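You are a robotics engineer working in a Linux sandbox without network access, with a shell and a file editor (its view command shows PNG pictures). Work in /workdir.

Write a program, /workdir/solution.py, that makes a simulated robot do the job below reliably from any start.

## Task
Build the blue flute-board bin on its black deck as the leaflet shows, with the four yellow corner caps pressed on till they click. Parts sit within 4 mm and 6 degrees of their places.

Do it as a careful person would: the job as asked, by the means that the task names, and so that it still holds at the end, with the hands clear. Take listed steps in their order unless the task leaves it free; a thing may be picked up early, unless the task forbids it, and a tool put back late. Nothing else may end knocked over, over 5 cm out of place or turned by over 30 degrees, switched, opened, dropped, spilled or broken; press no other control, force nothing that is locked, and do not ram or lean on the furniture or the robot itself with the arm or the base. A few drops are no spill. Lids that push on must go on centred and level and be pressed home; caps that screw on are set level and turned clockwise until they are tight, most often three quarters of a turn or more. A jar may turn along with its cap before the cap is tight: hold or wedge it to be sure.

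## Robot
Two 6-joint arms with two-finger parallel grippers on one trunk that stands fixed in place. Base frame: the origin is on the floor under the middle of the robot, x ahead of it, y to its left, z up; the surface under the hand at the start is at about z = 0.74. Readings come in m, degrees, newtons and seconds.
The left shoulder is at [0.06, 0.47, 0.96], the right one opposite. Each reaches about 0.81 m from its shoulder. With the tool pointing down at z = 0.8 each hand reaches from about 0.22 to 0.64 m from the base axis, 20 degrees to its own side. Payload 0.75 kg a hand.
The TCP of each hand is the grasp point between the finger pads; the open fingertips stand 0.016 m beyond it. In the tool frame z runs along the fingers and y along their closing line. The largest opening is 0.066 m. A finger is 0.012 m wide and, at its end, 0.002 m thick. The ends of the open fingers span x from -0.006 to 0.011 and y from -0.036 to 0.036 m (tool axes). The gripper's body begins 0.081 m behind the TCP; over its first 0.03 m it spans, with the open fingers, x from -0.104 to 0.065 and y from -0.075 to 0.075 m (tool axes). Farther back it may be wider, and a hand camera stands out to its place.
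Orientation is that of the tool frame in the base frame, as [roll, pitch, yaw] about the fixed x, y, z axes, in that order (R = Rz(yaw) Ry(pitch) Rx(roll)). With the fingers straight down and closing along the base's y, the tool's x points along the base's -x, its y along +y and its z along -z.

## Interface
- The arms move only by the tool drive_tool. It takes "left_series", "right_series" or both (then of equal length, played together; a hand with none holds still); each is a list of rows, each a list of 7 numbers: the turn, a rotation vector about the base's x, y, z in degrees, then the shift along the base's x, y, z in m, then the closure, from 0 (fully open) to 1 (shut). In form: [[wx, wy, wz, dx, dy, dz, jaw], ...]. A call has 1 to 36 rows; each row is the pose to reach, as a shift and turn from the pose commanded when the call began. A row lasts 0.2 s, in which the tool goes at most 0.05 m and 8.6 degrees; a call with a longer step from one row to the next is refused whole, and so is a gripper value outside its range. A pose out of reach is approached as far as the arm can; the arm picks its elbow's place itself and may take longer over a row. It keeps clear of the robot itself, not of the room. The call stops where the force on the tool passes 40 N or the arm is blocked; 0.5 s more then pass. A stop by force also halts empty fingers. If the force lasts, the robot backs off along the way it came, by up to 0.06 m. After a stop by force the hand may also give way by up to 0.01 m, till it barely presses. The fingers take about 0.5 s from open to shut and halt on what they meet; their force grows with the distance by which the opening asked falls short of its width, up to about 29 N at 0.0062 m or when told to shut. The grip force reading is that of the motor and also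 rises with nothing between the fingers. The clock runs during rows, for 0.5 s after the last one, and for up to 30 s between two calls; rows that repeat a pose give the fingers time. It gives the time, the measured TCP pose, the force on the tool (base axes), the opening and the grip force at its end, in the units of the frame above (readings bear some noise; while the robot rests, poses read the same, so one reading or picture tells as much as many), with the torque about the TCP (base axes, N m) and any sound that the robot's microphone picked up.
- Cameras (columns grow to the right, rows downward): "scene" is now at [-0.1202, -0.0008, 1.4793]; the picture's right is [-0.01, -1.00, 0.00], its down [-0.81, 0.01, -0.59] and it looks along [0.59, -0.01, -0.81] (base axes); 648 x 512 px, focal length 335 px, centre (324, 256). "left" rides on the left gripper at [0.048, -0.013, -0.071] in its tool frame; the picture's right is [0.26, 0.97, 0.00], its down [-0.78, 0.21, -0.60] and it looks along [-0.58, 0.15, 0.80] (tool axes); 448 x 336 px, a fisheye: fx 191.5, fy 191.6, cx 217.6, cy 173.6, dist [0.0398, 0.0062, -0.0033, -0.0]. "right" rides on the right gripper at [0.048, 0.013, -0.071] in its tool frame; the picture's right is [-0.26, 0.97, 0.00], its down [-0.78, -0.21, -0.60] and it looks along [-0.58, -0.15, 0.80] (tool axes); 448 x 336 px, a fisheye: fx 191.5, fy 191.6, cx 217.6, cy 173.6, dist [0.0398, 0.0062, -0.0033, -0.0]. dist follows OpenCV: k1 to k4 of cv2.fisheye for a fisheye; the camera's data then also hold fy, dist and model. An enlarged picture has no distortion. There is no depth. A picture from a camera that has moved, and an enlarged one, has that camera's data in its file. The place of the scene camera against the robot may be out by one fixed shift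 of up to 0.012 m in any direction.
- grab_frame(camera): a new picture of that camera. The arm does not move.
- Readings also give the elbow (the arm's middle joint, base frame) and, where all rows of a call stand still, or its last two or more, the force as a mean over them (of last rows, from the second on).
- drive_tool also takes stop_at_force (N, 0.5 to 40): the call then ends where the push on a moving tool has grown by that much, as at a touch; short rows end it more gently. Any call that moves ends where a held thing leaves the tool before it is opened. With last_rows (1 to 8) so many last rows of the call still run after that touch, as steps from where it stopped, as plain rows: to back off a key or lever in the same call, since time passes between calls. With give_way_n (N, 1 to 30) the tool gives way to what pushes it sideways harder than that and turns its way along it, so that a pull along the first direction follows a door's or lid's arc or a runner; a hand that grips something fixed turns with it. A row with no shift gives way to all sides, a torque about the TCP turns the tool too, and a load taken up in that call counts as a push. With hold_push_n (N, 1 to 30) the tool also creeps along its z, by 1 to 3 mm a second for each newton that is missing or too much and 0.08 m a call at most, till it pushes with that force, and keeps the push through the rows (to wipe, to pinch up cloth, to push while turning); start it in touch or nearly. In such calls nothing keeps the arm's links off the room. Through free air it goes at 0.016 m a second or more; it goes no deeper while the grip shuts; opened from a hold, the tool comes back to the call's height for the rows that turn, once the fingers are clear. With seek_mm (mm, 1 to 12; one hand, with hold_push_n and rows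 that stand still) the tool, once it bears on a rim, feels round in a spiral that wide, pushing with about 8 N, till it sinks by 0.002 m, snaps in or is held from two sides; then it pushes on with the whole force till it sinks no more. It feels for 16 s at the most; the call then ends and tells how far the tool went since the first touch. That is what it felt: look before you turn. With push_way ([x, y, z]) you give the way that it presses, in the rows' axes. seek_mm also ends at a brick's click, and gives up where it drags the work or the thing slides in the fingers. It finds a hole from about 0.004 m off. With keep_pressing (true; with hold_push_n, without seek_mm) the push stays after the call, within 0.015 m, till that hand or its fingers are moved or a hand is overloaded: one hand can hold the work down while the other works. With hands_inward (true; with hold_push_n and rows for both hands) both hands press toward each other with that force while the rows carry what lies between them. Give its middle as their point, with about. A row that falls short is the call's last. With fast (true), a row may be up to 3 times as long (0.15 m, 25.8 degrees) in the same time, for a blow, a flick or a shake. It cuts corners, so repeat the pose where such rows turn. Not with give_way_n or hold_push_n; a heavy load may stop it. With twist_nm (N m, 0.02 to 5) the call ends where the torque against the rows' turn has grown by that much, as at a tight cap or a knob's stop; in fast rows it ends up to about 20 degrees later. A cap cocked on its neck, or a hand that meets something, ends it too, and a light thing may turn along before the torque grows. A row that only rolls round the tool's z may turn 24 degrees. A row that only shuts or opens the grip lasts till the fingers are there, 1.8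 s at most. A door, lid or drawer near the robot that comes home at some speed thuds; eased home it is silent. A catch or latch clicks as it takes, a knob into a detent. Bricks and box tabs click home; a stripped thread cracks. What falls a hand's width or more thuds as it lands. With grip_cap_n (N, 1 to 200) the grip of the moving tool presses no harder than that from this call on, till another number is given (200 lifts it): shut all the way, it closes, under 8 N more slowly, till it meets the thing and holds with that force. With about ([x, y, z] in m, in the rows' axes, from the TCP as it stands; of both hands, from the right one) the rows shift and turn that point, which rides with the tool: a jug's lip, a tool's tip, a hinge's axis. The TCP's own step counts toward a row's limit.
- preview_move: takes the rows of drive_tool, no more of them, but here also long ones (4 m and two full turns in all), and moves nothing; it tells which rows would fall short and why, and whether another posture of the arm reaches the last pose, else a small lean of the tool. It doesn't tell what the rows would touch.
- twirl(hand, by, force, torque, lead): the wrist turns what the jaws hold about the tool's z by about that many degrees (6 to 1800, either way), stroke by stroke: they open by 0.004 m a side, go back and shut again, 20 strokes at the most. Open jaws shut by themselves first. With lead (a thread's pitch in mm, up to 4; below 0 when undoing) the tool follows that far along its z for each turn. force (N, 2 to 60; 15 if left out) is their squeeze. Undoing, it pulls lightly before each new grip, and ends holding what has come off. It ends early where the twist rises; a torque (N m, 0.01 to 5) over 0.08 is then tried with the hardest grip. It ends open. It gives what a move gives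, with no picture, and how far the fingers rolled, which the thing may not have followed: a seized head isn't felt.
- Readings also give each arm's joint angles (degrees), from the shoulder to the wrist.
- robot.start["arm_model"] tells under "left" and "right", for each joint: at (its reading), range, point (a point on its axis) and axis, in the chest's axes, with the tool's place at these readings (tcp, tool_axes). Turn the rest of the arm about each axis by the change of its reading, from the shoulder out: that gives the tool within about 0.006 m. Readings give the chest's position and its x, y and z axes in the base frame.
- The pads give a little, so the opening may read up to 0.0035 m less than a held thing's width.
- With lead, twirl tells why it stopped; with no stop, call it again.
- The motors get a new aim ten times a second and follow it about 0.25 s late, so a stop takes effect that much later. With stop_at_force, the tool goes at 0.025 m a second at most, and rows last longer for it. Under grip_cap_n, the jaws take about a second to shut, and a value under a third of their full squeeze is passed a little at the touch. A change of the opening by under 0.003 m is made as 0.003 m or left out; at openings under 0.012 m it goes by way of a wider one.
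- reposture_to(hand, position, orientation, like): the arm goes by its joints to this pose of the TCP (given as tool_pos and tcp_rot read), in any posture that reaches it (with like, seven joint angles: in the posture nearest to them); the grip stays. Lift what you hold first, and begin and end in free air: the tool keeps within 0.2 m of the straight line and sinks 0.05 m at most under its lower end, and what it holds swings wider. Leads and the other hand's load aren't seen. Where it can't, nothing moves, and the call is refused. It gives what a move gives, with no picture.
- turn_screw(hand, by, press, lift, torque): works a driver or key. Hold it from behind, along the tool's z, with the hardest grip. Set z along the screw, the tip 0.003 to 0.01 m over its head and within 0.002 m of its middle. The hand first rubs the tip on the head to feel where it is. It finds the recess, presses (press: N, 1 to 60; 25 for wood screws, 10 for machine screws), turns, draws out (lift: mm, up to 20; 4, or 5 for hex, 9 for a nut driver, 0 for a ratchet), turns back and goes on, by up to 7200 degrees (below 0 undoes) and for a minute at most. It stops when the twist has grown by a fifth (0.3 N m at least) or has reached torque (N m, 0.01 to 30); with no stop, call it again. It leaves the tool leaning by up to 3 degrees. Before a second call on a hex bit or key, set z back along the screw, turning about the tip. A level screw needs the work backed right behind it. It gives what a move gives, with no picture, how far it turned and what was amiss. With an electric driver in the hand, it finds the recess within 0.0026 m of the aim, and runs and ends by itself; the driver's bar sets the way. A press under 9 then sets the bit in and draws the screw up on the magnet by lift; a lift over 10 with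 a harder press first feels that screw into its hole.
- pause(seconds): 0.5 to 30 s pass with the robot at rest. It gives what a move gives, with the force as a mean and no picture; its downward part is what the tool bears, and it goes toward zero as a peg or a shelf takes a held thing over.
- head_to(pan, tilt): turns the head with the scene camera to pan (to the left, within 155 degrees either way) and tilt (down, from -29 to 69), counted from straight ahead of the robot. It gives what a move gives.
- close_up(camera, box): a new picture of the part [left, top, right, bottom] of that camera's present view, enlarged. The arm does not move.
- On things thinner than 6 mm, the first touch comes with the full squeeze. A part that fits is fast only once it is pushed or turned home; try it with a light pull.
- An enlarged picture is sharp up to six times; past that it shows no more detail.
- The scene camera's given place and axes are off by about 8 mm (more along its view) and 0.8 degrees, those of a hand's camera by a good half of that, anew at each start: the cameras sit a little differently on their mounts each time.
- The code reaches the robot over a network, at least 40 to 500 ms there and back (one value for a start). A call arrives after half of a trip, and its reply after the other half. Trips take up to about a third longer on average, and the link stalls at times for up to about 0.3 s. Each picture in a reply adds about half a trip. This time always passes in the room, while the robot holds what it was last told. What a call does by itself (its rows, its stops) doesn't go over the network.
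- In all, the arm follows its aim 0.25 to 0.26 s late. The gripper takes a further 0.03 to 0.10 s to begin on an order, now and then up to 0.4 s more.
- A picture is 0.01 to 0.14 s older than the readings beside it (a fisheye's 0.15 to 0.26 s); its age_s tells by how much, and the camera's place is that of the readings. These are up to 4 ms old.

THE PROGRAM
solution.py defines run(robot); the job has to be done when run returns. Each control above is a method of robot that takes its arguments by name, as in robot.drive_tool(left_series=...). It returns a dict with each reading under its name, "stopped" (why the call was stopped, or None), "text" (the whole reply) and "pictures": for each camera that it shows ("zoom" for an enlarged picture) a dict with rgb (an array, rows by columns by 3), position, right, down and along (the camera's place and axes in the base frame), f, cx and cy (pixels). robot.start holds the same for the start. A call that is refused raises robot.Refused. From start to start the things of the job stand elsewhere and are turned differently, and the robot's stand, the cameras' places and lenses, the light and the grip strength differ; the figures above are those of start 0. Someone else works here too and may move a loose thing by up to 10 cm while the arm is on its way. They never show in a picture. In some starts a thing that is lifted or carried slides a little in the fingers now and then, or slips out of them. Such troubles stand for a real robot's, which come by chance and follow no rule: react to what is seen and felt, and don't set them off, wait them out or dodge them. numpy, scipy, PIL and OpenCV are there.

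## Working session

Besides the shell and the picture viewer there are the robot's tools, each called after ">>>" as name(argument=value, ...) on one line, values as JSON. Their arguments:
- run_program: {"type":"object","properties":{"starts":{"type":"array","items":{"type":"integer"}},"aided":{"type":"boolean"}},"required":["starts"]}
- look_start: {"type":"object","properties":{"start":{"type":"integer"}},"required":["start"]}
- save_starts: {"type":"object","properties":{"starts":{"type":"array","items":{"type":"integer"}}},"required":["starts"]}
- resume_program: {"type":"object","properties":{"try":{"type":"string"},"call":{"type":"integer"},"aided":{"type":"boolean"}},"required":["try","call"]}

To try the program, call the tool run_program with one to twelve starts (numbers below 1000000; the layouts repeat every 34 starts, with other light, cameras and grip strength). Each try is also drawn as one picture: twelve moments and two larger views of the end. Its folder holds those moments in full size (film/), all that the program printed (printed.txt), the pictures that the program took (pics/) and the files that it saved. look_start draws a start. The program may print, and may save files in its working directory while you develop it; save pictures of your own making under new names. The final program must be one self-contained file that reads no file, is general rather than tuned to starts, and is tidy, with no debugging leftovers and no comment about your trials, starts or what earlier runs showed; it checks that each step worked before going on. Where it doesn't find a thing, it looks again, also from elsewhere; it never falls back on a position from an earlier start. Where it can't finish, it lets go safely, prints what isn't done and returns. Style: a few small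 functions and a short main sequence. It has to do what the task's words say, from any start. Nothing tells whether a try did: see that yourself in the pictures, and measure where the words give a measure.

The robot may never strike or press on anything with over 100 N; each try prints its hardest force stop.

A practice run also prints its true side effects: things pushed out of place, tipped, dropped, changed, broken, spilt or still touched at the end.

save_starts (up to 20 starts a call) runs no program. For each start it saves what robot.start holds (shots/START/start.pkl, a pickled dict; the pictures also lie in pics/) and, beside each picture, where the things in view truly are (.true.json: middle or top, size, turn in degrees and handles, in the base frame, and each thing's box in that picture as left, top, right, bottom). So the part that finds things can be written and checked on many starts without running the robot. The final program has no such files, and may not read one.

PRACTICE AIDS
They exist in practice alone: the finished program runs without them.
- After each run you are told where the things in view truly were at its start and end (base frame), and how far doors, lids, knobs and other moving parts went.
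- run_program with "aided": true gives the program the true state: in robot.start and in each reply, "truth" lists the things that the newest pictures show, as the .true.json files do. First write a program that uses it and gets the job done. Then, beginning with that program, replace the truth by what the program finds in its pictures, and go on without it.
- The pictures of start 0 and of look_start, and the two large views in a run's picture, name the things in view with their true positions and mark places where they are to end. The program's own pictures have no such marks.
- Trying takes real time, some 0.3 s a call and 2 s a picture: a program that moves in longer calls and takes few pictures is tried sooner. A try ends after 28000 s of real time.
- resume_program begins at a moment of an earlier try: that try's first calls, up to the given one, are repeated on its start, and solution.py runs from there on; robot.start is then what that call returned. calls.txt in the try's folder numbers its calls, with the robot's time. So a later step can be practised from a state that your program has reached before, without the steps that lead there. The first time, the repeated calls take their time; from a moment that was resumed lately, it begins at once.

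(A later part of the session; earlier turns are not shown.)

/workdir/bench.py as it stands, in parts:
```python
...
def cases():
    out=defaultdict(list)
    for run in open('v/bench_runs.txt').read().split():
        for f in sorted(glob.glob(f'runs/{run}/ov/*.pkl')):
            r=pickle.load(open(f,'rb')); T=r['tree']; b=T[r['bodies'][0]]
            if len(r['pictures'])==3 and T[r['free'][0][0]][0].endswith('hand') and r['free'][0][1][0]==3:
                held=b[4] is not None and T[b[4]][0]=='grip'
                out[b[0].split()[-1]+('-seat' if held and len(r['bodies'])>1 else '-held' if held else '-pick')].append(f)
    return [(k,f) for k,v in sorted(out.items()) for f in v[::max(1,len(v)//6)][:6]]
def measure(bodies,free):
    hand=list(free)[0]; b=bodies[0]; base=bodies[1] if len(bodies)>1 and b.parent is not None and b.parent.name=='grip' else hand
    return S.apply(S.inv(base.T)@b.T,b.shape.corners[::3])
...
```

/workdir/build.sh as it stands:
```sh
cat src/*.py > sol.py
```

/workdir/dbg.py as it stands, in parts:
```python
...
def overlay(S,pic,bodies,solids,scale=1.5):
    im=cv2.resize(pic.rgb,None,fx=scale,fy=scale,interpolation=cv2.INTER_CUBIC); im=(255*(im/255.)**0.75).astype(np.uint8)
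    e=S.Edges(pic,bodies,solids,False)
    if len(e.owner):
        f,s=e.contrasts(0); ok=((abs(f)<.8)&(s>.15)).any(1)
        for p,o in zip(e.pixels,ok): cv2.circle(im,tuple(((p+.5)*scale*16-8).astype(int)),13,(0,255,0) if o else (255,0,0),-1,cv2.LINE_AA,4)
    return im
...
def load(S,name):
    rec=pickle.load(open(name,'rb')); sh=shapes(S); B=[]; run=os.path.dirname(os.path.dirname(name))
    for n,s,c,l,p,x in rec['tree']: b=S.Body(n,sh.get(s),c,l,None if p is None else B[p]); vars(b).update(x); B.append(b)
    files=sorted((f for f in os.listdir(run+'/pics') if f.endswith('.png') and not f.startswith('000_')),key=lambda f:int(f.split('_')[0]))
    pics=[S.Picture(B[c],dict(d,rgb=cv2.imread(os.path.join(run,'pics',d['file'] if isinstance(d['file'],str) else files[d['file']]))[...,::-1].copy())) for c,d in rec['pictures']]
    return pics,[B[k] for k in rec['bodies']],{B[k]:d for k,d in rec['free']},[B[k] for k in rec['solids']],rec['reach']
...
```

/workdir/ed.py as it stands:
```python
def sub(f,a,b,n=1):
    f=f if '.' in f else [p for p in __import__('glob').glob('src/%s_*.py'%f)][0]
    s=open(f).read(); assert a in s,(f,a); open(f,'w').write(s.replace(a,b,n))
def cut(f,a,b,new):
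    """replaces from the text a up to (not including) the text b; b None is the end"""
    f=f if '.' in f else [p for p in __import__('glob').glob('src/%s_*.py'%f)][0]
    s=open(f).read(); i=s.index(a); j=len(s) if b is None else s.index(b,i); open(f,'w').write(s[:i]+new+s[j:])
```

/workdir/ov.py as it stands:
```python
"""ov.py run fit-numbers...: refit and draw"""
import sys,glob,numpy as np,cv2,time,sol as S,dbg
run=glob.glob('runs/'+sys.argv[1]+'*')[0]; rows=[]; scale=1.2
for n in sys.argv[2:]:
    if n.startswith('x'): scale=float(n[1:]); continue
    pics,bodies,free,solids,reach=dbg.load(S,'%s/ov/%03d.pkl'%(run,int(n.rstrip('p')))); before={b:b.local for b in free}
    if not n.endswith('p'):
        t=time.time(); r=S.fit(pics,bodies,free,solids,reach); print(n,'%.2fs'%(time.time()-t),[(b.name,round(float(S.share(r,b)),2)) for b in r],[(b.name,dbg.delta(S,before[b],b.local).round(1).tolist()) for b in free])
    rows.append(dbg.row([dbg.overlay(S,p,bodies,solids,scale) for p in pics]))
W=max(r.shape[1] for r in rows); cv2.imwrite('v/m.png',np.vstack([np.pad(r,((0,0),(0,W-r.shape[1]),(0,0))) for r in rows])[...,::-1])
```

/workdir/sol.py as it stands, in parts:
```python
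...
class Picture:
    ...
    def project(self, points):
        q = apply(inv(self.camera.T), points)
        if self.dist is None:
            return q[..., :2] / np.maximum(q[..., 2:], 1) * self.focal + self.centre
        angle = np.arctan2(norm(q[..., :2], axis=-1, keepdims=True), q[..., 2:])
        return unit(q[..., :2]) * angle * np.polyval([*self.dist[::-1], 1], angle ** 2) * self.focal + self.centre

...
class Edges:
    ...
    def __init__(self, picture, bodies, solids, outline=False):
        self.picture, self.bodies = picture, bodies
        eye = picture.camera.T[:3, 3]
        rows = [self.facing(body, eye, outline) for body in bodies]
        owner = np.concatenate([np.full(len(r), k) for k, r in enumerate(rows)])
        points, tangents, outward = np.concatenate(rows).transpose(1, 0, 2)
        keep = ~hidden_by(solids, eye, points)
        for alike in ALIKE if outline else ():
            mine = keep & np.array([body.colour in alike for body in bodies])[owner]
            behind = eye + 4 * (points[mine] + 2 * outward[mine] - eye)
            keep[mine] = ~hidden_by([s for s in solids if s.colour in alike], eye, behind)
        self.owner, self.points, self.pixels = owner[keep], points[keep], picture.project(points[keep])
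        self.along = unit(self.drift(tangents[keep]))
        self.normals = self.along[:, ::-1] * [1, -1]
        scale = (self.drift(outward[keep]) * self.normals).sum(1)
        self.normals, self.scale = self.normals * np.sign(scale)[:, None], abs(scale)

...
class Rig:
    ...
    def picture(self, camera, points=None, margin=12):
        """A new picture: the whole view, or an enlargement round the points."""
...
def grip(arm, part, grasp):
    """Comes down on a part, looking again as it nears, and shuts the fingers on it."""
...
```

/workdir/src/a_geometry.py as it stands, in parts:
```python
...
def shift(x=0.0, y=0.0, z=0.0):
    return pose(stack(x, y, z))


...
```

View /workdir/v/m.png

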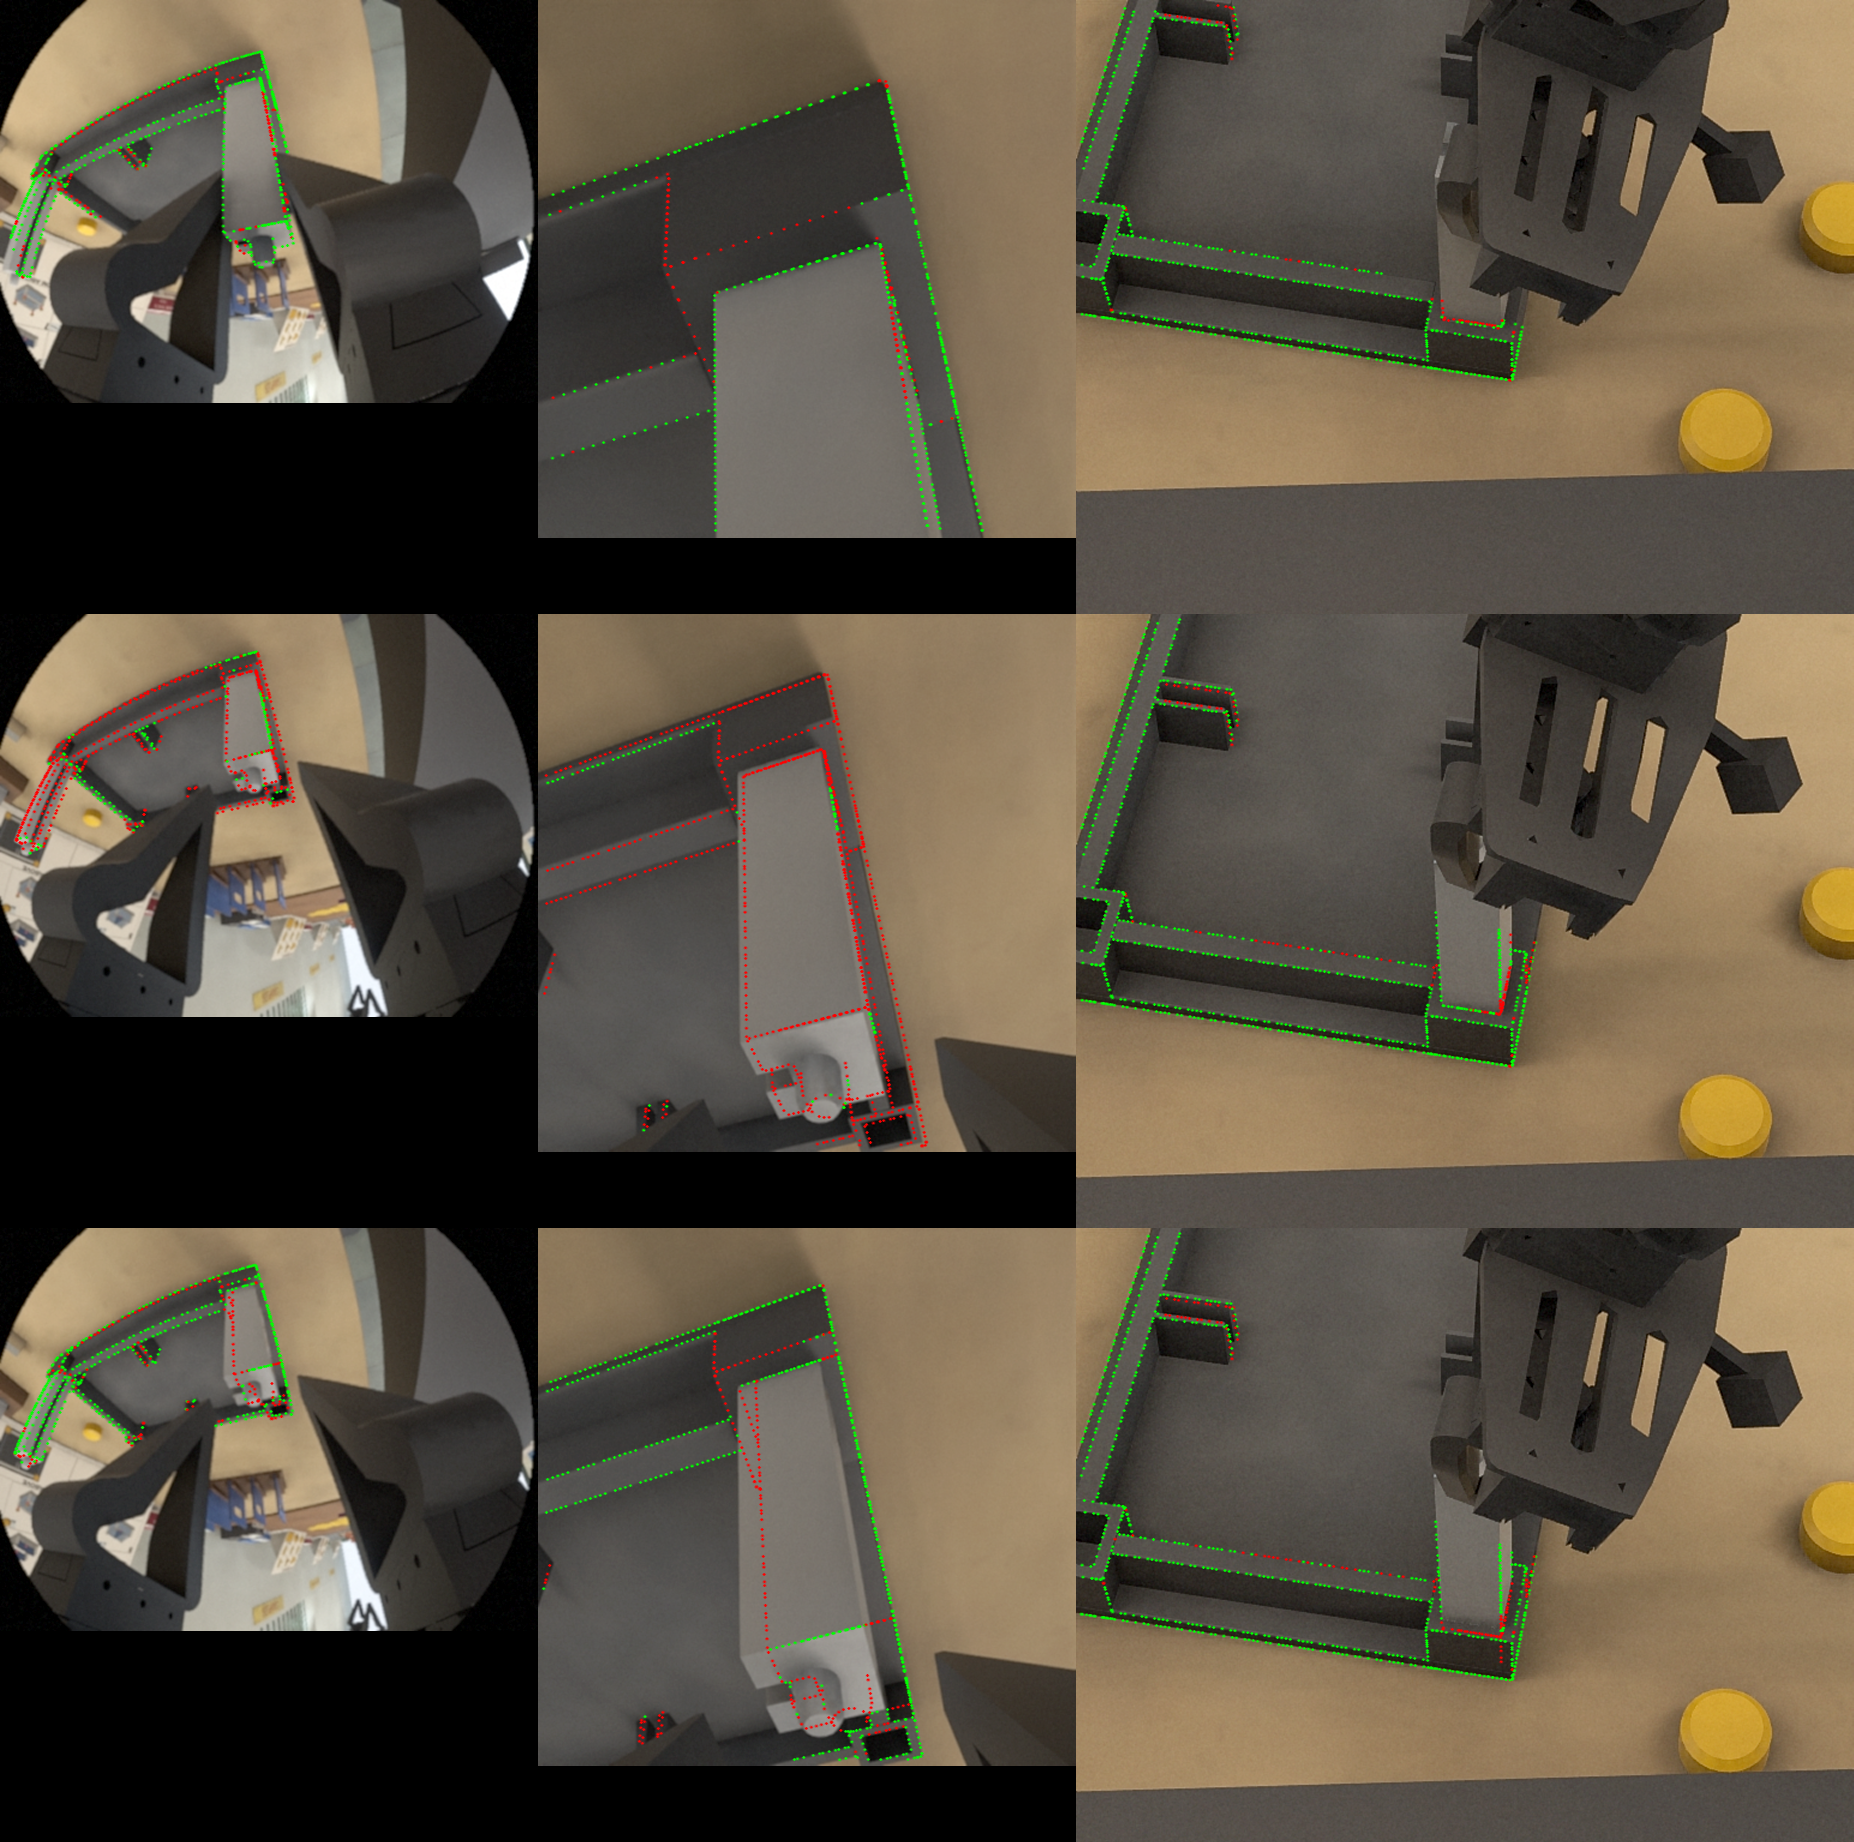

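```bash
cd /workdir && cat v/bench_runs.txt; rm -rf v/ref; echo 028_start0 028_start1 028_start5 > v/bench_runs.txt; sed -i 's|len(v)//6)\]\[:6\]|len(v)//8)][:8]|' bench.py; python3 bench.py >/dev/null; python3 bench.py v
```

```text
019_start1 019_start2 021_start2
023_start2 024_start2
cap-held 0/48 cap-pick 3/48 cap-seat 2/48 channel-held 5/24 channel-pick 4/48 channel-seat 11/48 deck-pick 0/48 divider-held 3/12 divider-pick 28/48 divider-seat 2/48 post-held 2/48 post-pick 0/48 post-seat 4/48 wall-held 16/48 wall-pick 6/48 wall-seat 11/48
bad by shake [ 6  8 32  7 22 22] median 0.08 time 0.31
cap-pick runs/028_start5/ov/286.pkl [0.5 1.4 4.4 3.7 0.8 3.2]
cap-seat runs/028_start1/ov/265.pkl [0.1 0.  3.9 0.1 0.  0.1]
cap-seat runs/028_start5/ov/280.pkl [0.  0.  4.7 0.  0.  0. ]
channel-held runs/028_start1/ov/187.pkl [0.1 0.4 5.2 0.9 4.  0.4]
channel-held runs/028_start1/ov/215.pkl [0.1 0.2 5.6 0.  5.1 0.4]
channel-held runs/028_start5/ov/227.pkl [0.3 0.2 4.4 0.  1.  0.1]
channel-pick runs/028_start1/ov/184.pkl [0.8 0.6 2.6 1.  0.8 0.8]
channel-pick runs/028_start1/ov/212.pkl [1.3 1.3 1.9 1.3 1.3 1.6]
channel-pick runs/028_start1/ov/214.pkl [0.3 0.5 1.6 0.3 0.5 0.2]
channel-seat runs/028_start1/ov/190.pkl [0.  0.3 0.6 0.1 2.5 1.1]
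channel-seat runs/028_start1/ov/193.pkl [0.1 0.2 1.7 0.2 4.6 5. ]
channel-seat runs/028_start1/ov/218.pkl [0.1 0.4 3.8 0.1 0.8 3.7]
channel-seat runs/028_start1/ov/221.pkl [0.1 0.7 4.5 0.2 4.6 4.1]
channel-seat runs/028_start5/ov/234.pkl [0.  0.  3.3 0.  0.  3.1]
divider-held runs/028_start1/ov/169.pkl [0.  0.1 5.1 0.2 4.7 0.5]
divider-held runs/028_start5/ov/208.pkl [0.1 0.  5.5 0.1 0.2 0.3]
divider-pick runs/028_start0/ov/212.pkl [8.9 8.9 9.  8.6 0.  8.6]
divider-pick runs/028_start0/ov/215.pkl [8.1 8.1 0.  8.1 8.1 7.8]
divider-pick runs/028_start0/ov/218.pkl [9.1 9.1 0.  0.  9.2 9.1]
divider-pick runs/028_start0/ov/224.pkl [0.2 0.3 5.6 6.  7.7 0.5]
divider-pick runs/028_start0/ov/227.pkl [8.3 8.3 0.  8.3 7.9 7.7]
divider-pick runs/028_start0/ov/230.pkl [0.4 0.5 4.8 0.4 8.9 0. ]
divider-pick runs/028_start0/ov/236.pkl [0.4 0.2 5.2 0.1 5.2 5.7]
divider-pick runs/028_start1/ov/166.pkl [0.2 0.2 0.4 0.2 0.3 8.4]
divider-seat runs/028_start1/ov/178.pkl [0.  0.2 0.1 0.1 6.7 0.1]
divider-seat runs/028_start5/ov/217.pkl [0.  0.  0.  0.  0.  4.1]
post-held runs/028_start0/ov/046.pkl [0.  0.  9.3 0.  0.  0. ]
post-held runs/028_start1/ov/070.pkl [0.  0.  8.7 0.  0.  0. ]
post-seat runs/028_start0/ov/061.pkl [0.  0.8 7.8 0.1 0.  0.2]
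post-seat runs/028_start0/ov/104.pkl [0.1 2.5 0.  0.1 0.1 0.1]
post-seat runs/028_start5/ov/053.pkl [0.1 1.5 0.1 1.6 0.2 0.1]
wall-held runs/028_start0/ov/146.pkl [0.1 0.1 4.8 0.4 3.5 1.2]
wall-held runs/028_start0/ov/162.pkl [0.1 0.4 4.3 0.5 3.6 1.9]
wall-held runs/028_start0/ov/177.pkl [0.1 0.  5.3 0.2 0.4 0.4]
wall-held runs/028_start0/ov/191.pkl [0.  0.1 0.5 0.3 0.5 5. ]
wall-held runs/028_start1/ov/107.pkl [0.4 0.2 5.3 0.3 3.9 1.6]
wall-held runs/028_start1/ov/123.pkl [0.  0.3 5.  1.  2.9 1.9]
wall-held runs/028_start1/ov/140.pkl [0.  0.1 5.2 0.2 3.9 0.4]
wall-held runs/028_start1/ov/155.pkl [0.1 0.1 5.9 0.2 0.3 0.1]
wall-pick runs/028_start5/ov/154.pkl [3.9 3.9 7.5 0.7 3.9 4. ]
wall-pick runs/028_start5/ov/175.pkl [0.  0.  0.1 0.1 0.1 4.4]
wall-seat runs/028_start0/ov/195.pkl [0.1 0.1 0.9 0.  0.1 5.6]
wall-seat runs/028_start0/ov/204.pkl [0.1 0.7 5.  0.1 5.  5.1]
wall-seat runs/028_start1/ov/126.pkl [0.8 0.7 2.6 0.8 1.8 6.1]
wall-seat runs/028_start5/ov/145.pkl [4.3 4.3 0.4 4.3 8.  0. ]
```

```bash
cd /workdir && python3 - <<'E'
from ed import *
sub('bench.py',"if len(r['pictures'])==3 and","if not (run=='028_start0' and int(f[-7:-4])>208) and len(r['pictures'])==3 and")
E
python3 bench.py >/dev/null; python3 bench.py; python3 - <<'E'
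from ed import *
sub('b',"""        self.owner, self.points, self.pixels = owner[keep], points[keep], picture.project(points[keep])
""","""        pixels, keep = picture.project(points), np.flatnonzero(keep)
        keep = keep[np.unique(pixels[keep] // 4 @ [1, 1000], return_index=True)[1]]  # edges that coincide count once
        self.owner, self.points, self.pixels = owner[keep], points[keep], pixels[keep]
""")
E
sh build.sh; cp -r v/ref v/ref0; python3 bench.py; python3 ov.py 028_start0 65
```

```text
cap-held 0/48 cap-pick 3/48 cap-seat 2/48 channel-held 5/24 channel-pick 4/48 channel-seat 11/48 deck-pick 0/48 divider-held 3/12 divider-pick 3/48 divider-seat 2/48 post-held 2/48 post-pick 0/48 post-seat 3/48 wall-held 16/48 wall-pick 6/48 wall-seat 12/48
bad by shake [ 1  3 30  3 16 19] median 0.08 time 0.34
cap-held 0/48 cap-pick 4/48 cap-seat 1/48 channel-held 5/24 channel-pick 4/48 channel-seat 11/48 deck-pick 1/48 divider-held 3/12 divider-pick 3/48 divider-seat 3/48 post-held 0/48 post-pick 0/48 post-seat 3/48 wall-held 16/48 wall-pick 6/48 wall-seat 10/48
bad by shake [ 1  1 28  2 18 20] median 0.14 time 0.29
65 0.28s [('post', 0.82), ('deck', 0.87), ('post', 0.81)] [('right hand', [-0.4, 1.2, -0.2, 0.0, -0.3, -0.2]), ('grip', [-0.0, 0.0, 0.0, 0.0, 0.0, 0.0]), ('deck', [-0.0, 0.0, -0.0, 0.1, 0.0, -0.0]), ('post', [-0.0, -0.0, 0.0, 0.0, -0.1, -0.0]), ('post', [-0.0, -0.7, 1.6, -0.2, -0.1, -0.3])]
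```

```bash
cd /workdir && REACH=6 python3 bench.py v
```

```text
cap-held 0/48 cap-pick 4/48 cap-seat 0/48 channel-held 5/24 channel-pick 4/48 channel-seat 10/48 deck-pick 1/48 divider-held 3/12 divider-pick 0/48 divider-seat 3/48 post-held 0/48 post-pick 0/48 post-seat 6/48 wall-held 16/48 wall-pick 12/48 wall-seat 15/48
bad by shake [ 4  6 25  7 18 19] median 0.14 time 0.37
cap-pick runs/028_start5/ov/286.pkl [0.6 0.8 4.  4.5 1.8 3. ]
channel-held runs/028_start1/ov/187.pkl [0.1 0.4 5.2 0.9 4.2 0.4]
channel-held runs/028_start1/ov/215.pkl [0.1 0.2 5.7 0.1 4.  0.4]
channel-held runs/028_start5/ov/227.pkl [0.4 0.1 4.4 0.2 1.2 0.1]
channel-pick runs/028_start1/ov/184.pkl [0.8 0.7 2.6 1.  1.3 0.8]
channel-pick runs/028_start1/ov/212.pkl [1.4 1.3 2.  1.4 1.3 1.6]
channel-pick runs/028_start1/ov/214.pkl [0.3 0.5 1.6 0.4 0.2 0.2]
channel-seat runs/028_start1/ov/190.pkl [0.7 0.6 0.7 0.7 2.5 5.4]
channel-seat runs/028_start1/ov/193.pkl [0.7 1.  5.1 0.3 5.4 5.1]
channel-seat runs/028_start1/ov/218.pkl [0.2 0.5 0.7 0.2 0.1 2.9]
channel-seat runs/028_start1/ov/221.pkl [0.7 1.  2.6 0.4 5.4 4. ]
channel-seat runs/028_start5/ov/234.pkl [0.1 0.1 1.3 0.1 0.  4.8]
deck-pick runs/028_start5/ov/311.pkl [0.4 2.5 0.4 0.4 0.4 0.4]
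divider-held runs/028_start1/ov/169.pkl [0.  0.  5.1 0.2 4.5 0.5]
divider-held runs/028_start5/ov/208.pkl [0.1 0.1 5.6 0.2 0.2 0.3]
divider-seat runs/028_start1/ov/176.pkl [0.2 0.2 1.  0.2 3.8 1.1]
divider-seat runs/028_start1/ov/178.pkl [0.3 0.4 1.  0.3 4.5 1. ]
divider-seat runs/028_start5/ov/217.pkl [0.1 0.1 0.2 0.1 0.1 4.1]
post-seat runs/028_start0/ov/104.pkl [1.1 0.5 0.9 2.9 1.  1.1]
post-seat runs/028_start5/ov/053.pkl [1.6 1.6 1.6 1.6 0.  1.6]
wall-held runs/028_start0/ov/146.pkl [0.1 0.1 4.8 0.4 3.5 1.2]
wall-held runs/028_start0/ov/162.pkl [0.2 0.3 4.4 0.5 3.6 1.9]
wall-held runs/028_start0/ov/177.pkl [0.1 0.  5.3 0.2 0.4 0.3]
wall-held runs/028_start0/ov/191.pkl [0.1 0.1 1.1 0.3 0.5 5. ]
wall-held runs/028_start1/ov/107.pkl [0.3 0.2 4.6 0.5 3.7 1.6]
wall-held runs/028_start1/ov/123.pkl [0.1 0.3 5.  1.  3.4 1.9]
wall-held runs/028_start1/ov/140.pkl [0.  0.1 5.2 0.2 3.8 0.4]
wall-held runs/028_start1/ov/155.pkl [0.2 0.1 5.8 0.2 0.1 0.1]
wall-pick runs/028_start0/ov/143.pkl [12.  12.  12.3 11.6  0.1 11.8]
wall-pick runs/028_start1/ov/106.pkl [0.3 0.2 4.7 0.3 0.2 0.3]
wall-pick runs/028_start5/ov/154.pkl [4.2 4.2 4.4 4.2 4.2 4.2]
wall-seat runs/028_start0/ov/195.pkl [5.6 5.6 0.5 5.8 0.1 5.5]
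wall-seat runs/028_start0/ov/204.pkl [0.2 0.7 2.6 0.1 5.  5.1]
wall-seat runs/028_start1/ov/126.pkl [0.6 0.7 2.5 0.8 3.5 2.2]
wall-seat runs/028_start5/ov/145.pkl [1.1 2.9 4.2 3.2 4.3 4. ]
```

```bash
cd /workdir && cat > shk.py <<'E'
import sys,dbg,sol as S,numpy as np,pickle,cv2,bench
rows=[]
for f in sys.argv[1:]:
    f='runs/028_start%s/ov/%s.pkl'%tuple(f.split(':')); pics,bodies,free,solids,reach=dbg.load(S,f); ref=pickle.load(open('v/ref/'+f.replace('/','_'),'rb')); hand,grip=list(free)[:2]
    for d in (0,5,-5):
        for b,l in zip(free,ref[2]): b.local=l
        grip.local=ref[2][1]@bodies[0].local@S.shift(d)@S.inv(bodies[0].local)
        m=S.fit(pics,bodies,free,solids,0); e=abs(bench.measure(bodies,free)-ref[1]).max(); print(f,d,'err %.1f'%e,m[bodies[0]],np.sum(list(m.values()),0))
        if e>2 and len(rows)<3: rows.append(dbg.row([dbg.overlay(S,p,bodies,solids,1.1) for p in pics]))
W=max(r.shape[1] for r in rows); cv2.imwrite('v/m.png',np.vstack([np.pad(r,((0,0),(0,W-r.shape[1]),(0,0))) for r in rows])[...,::-1])
E
python3 shk.py 0:204 1:193 1:221 1:178
```

```text
runs/028_start0/ov/204.pkl 0 err 0.2 (np.int64(76), np.int64(81)) [790 951]
runs/028_start0/ov/204.pkl 5 err 5.0 (np.int64(79), np.int64(82)) [787 950]
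runs/028_start0/ov/204.pkl -5 err 5.1 (np.int64(54), np.int64(60)) [768 935]
runs/028_start1/ov/193.pkl 0 err 0.4 (np.int64(277), np.int64(330)) [1360 1748]
runs/028_start1/ov/193.pkl 5 err 5.7 (np.int64(242), np.int64(315)) [1328 1768]
runs/028_start1/ov/193.pkl -5 err 5.1 (np.int64(267), np.int64(341)) [1316 1724]
runs/028_start1/ov/221.pkl 0 err 0.3 (np.int64(297), np.int64(308)) [1565 1956]
runs/028_start1/ov/221.pkl 5 err 5.4 (np.int64(265), np.int64(303)) [1527 1979]
runs/028_start1/ov/221.pkl -5 err 5.5 (np.int64(282), np.int64(309)) [1519 1918]
runs/028_start1/ov/178.pkl 0 err 0.2 (np.int64(265), np.int64(296)) [1647 1956]
runs/028_start1/ov/178.pkl 5 err 4.5 (np.int64(239), np.int64(275)) [1615 1973]
runs/028_start1/ov/178.pkl -5 err 0.2 (np.int64(267), np.int64(300)) [1641 1955]
```

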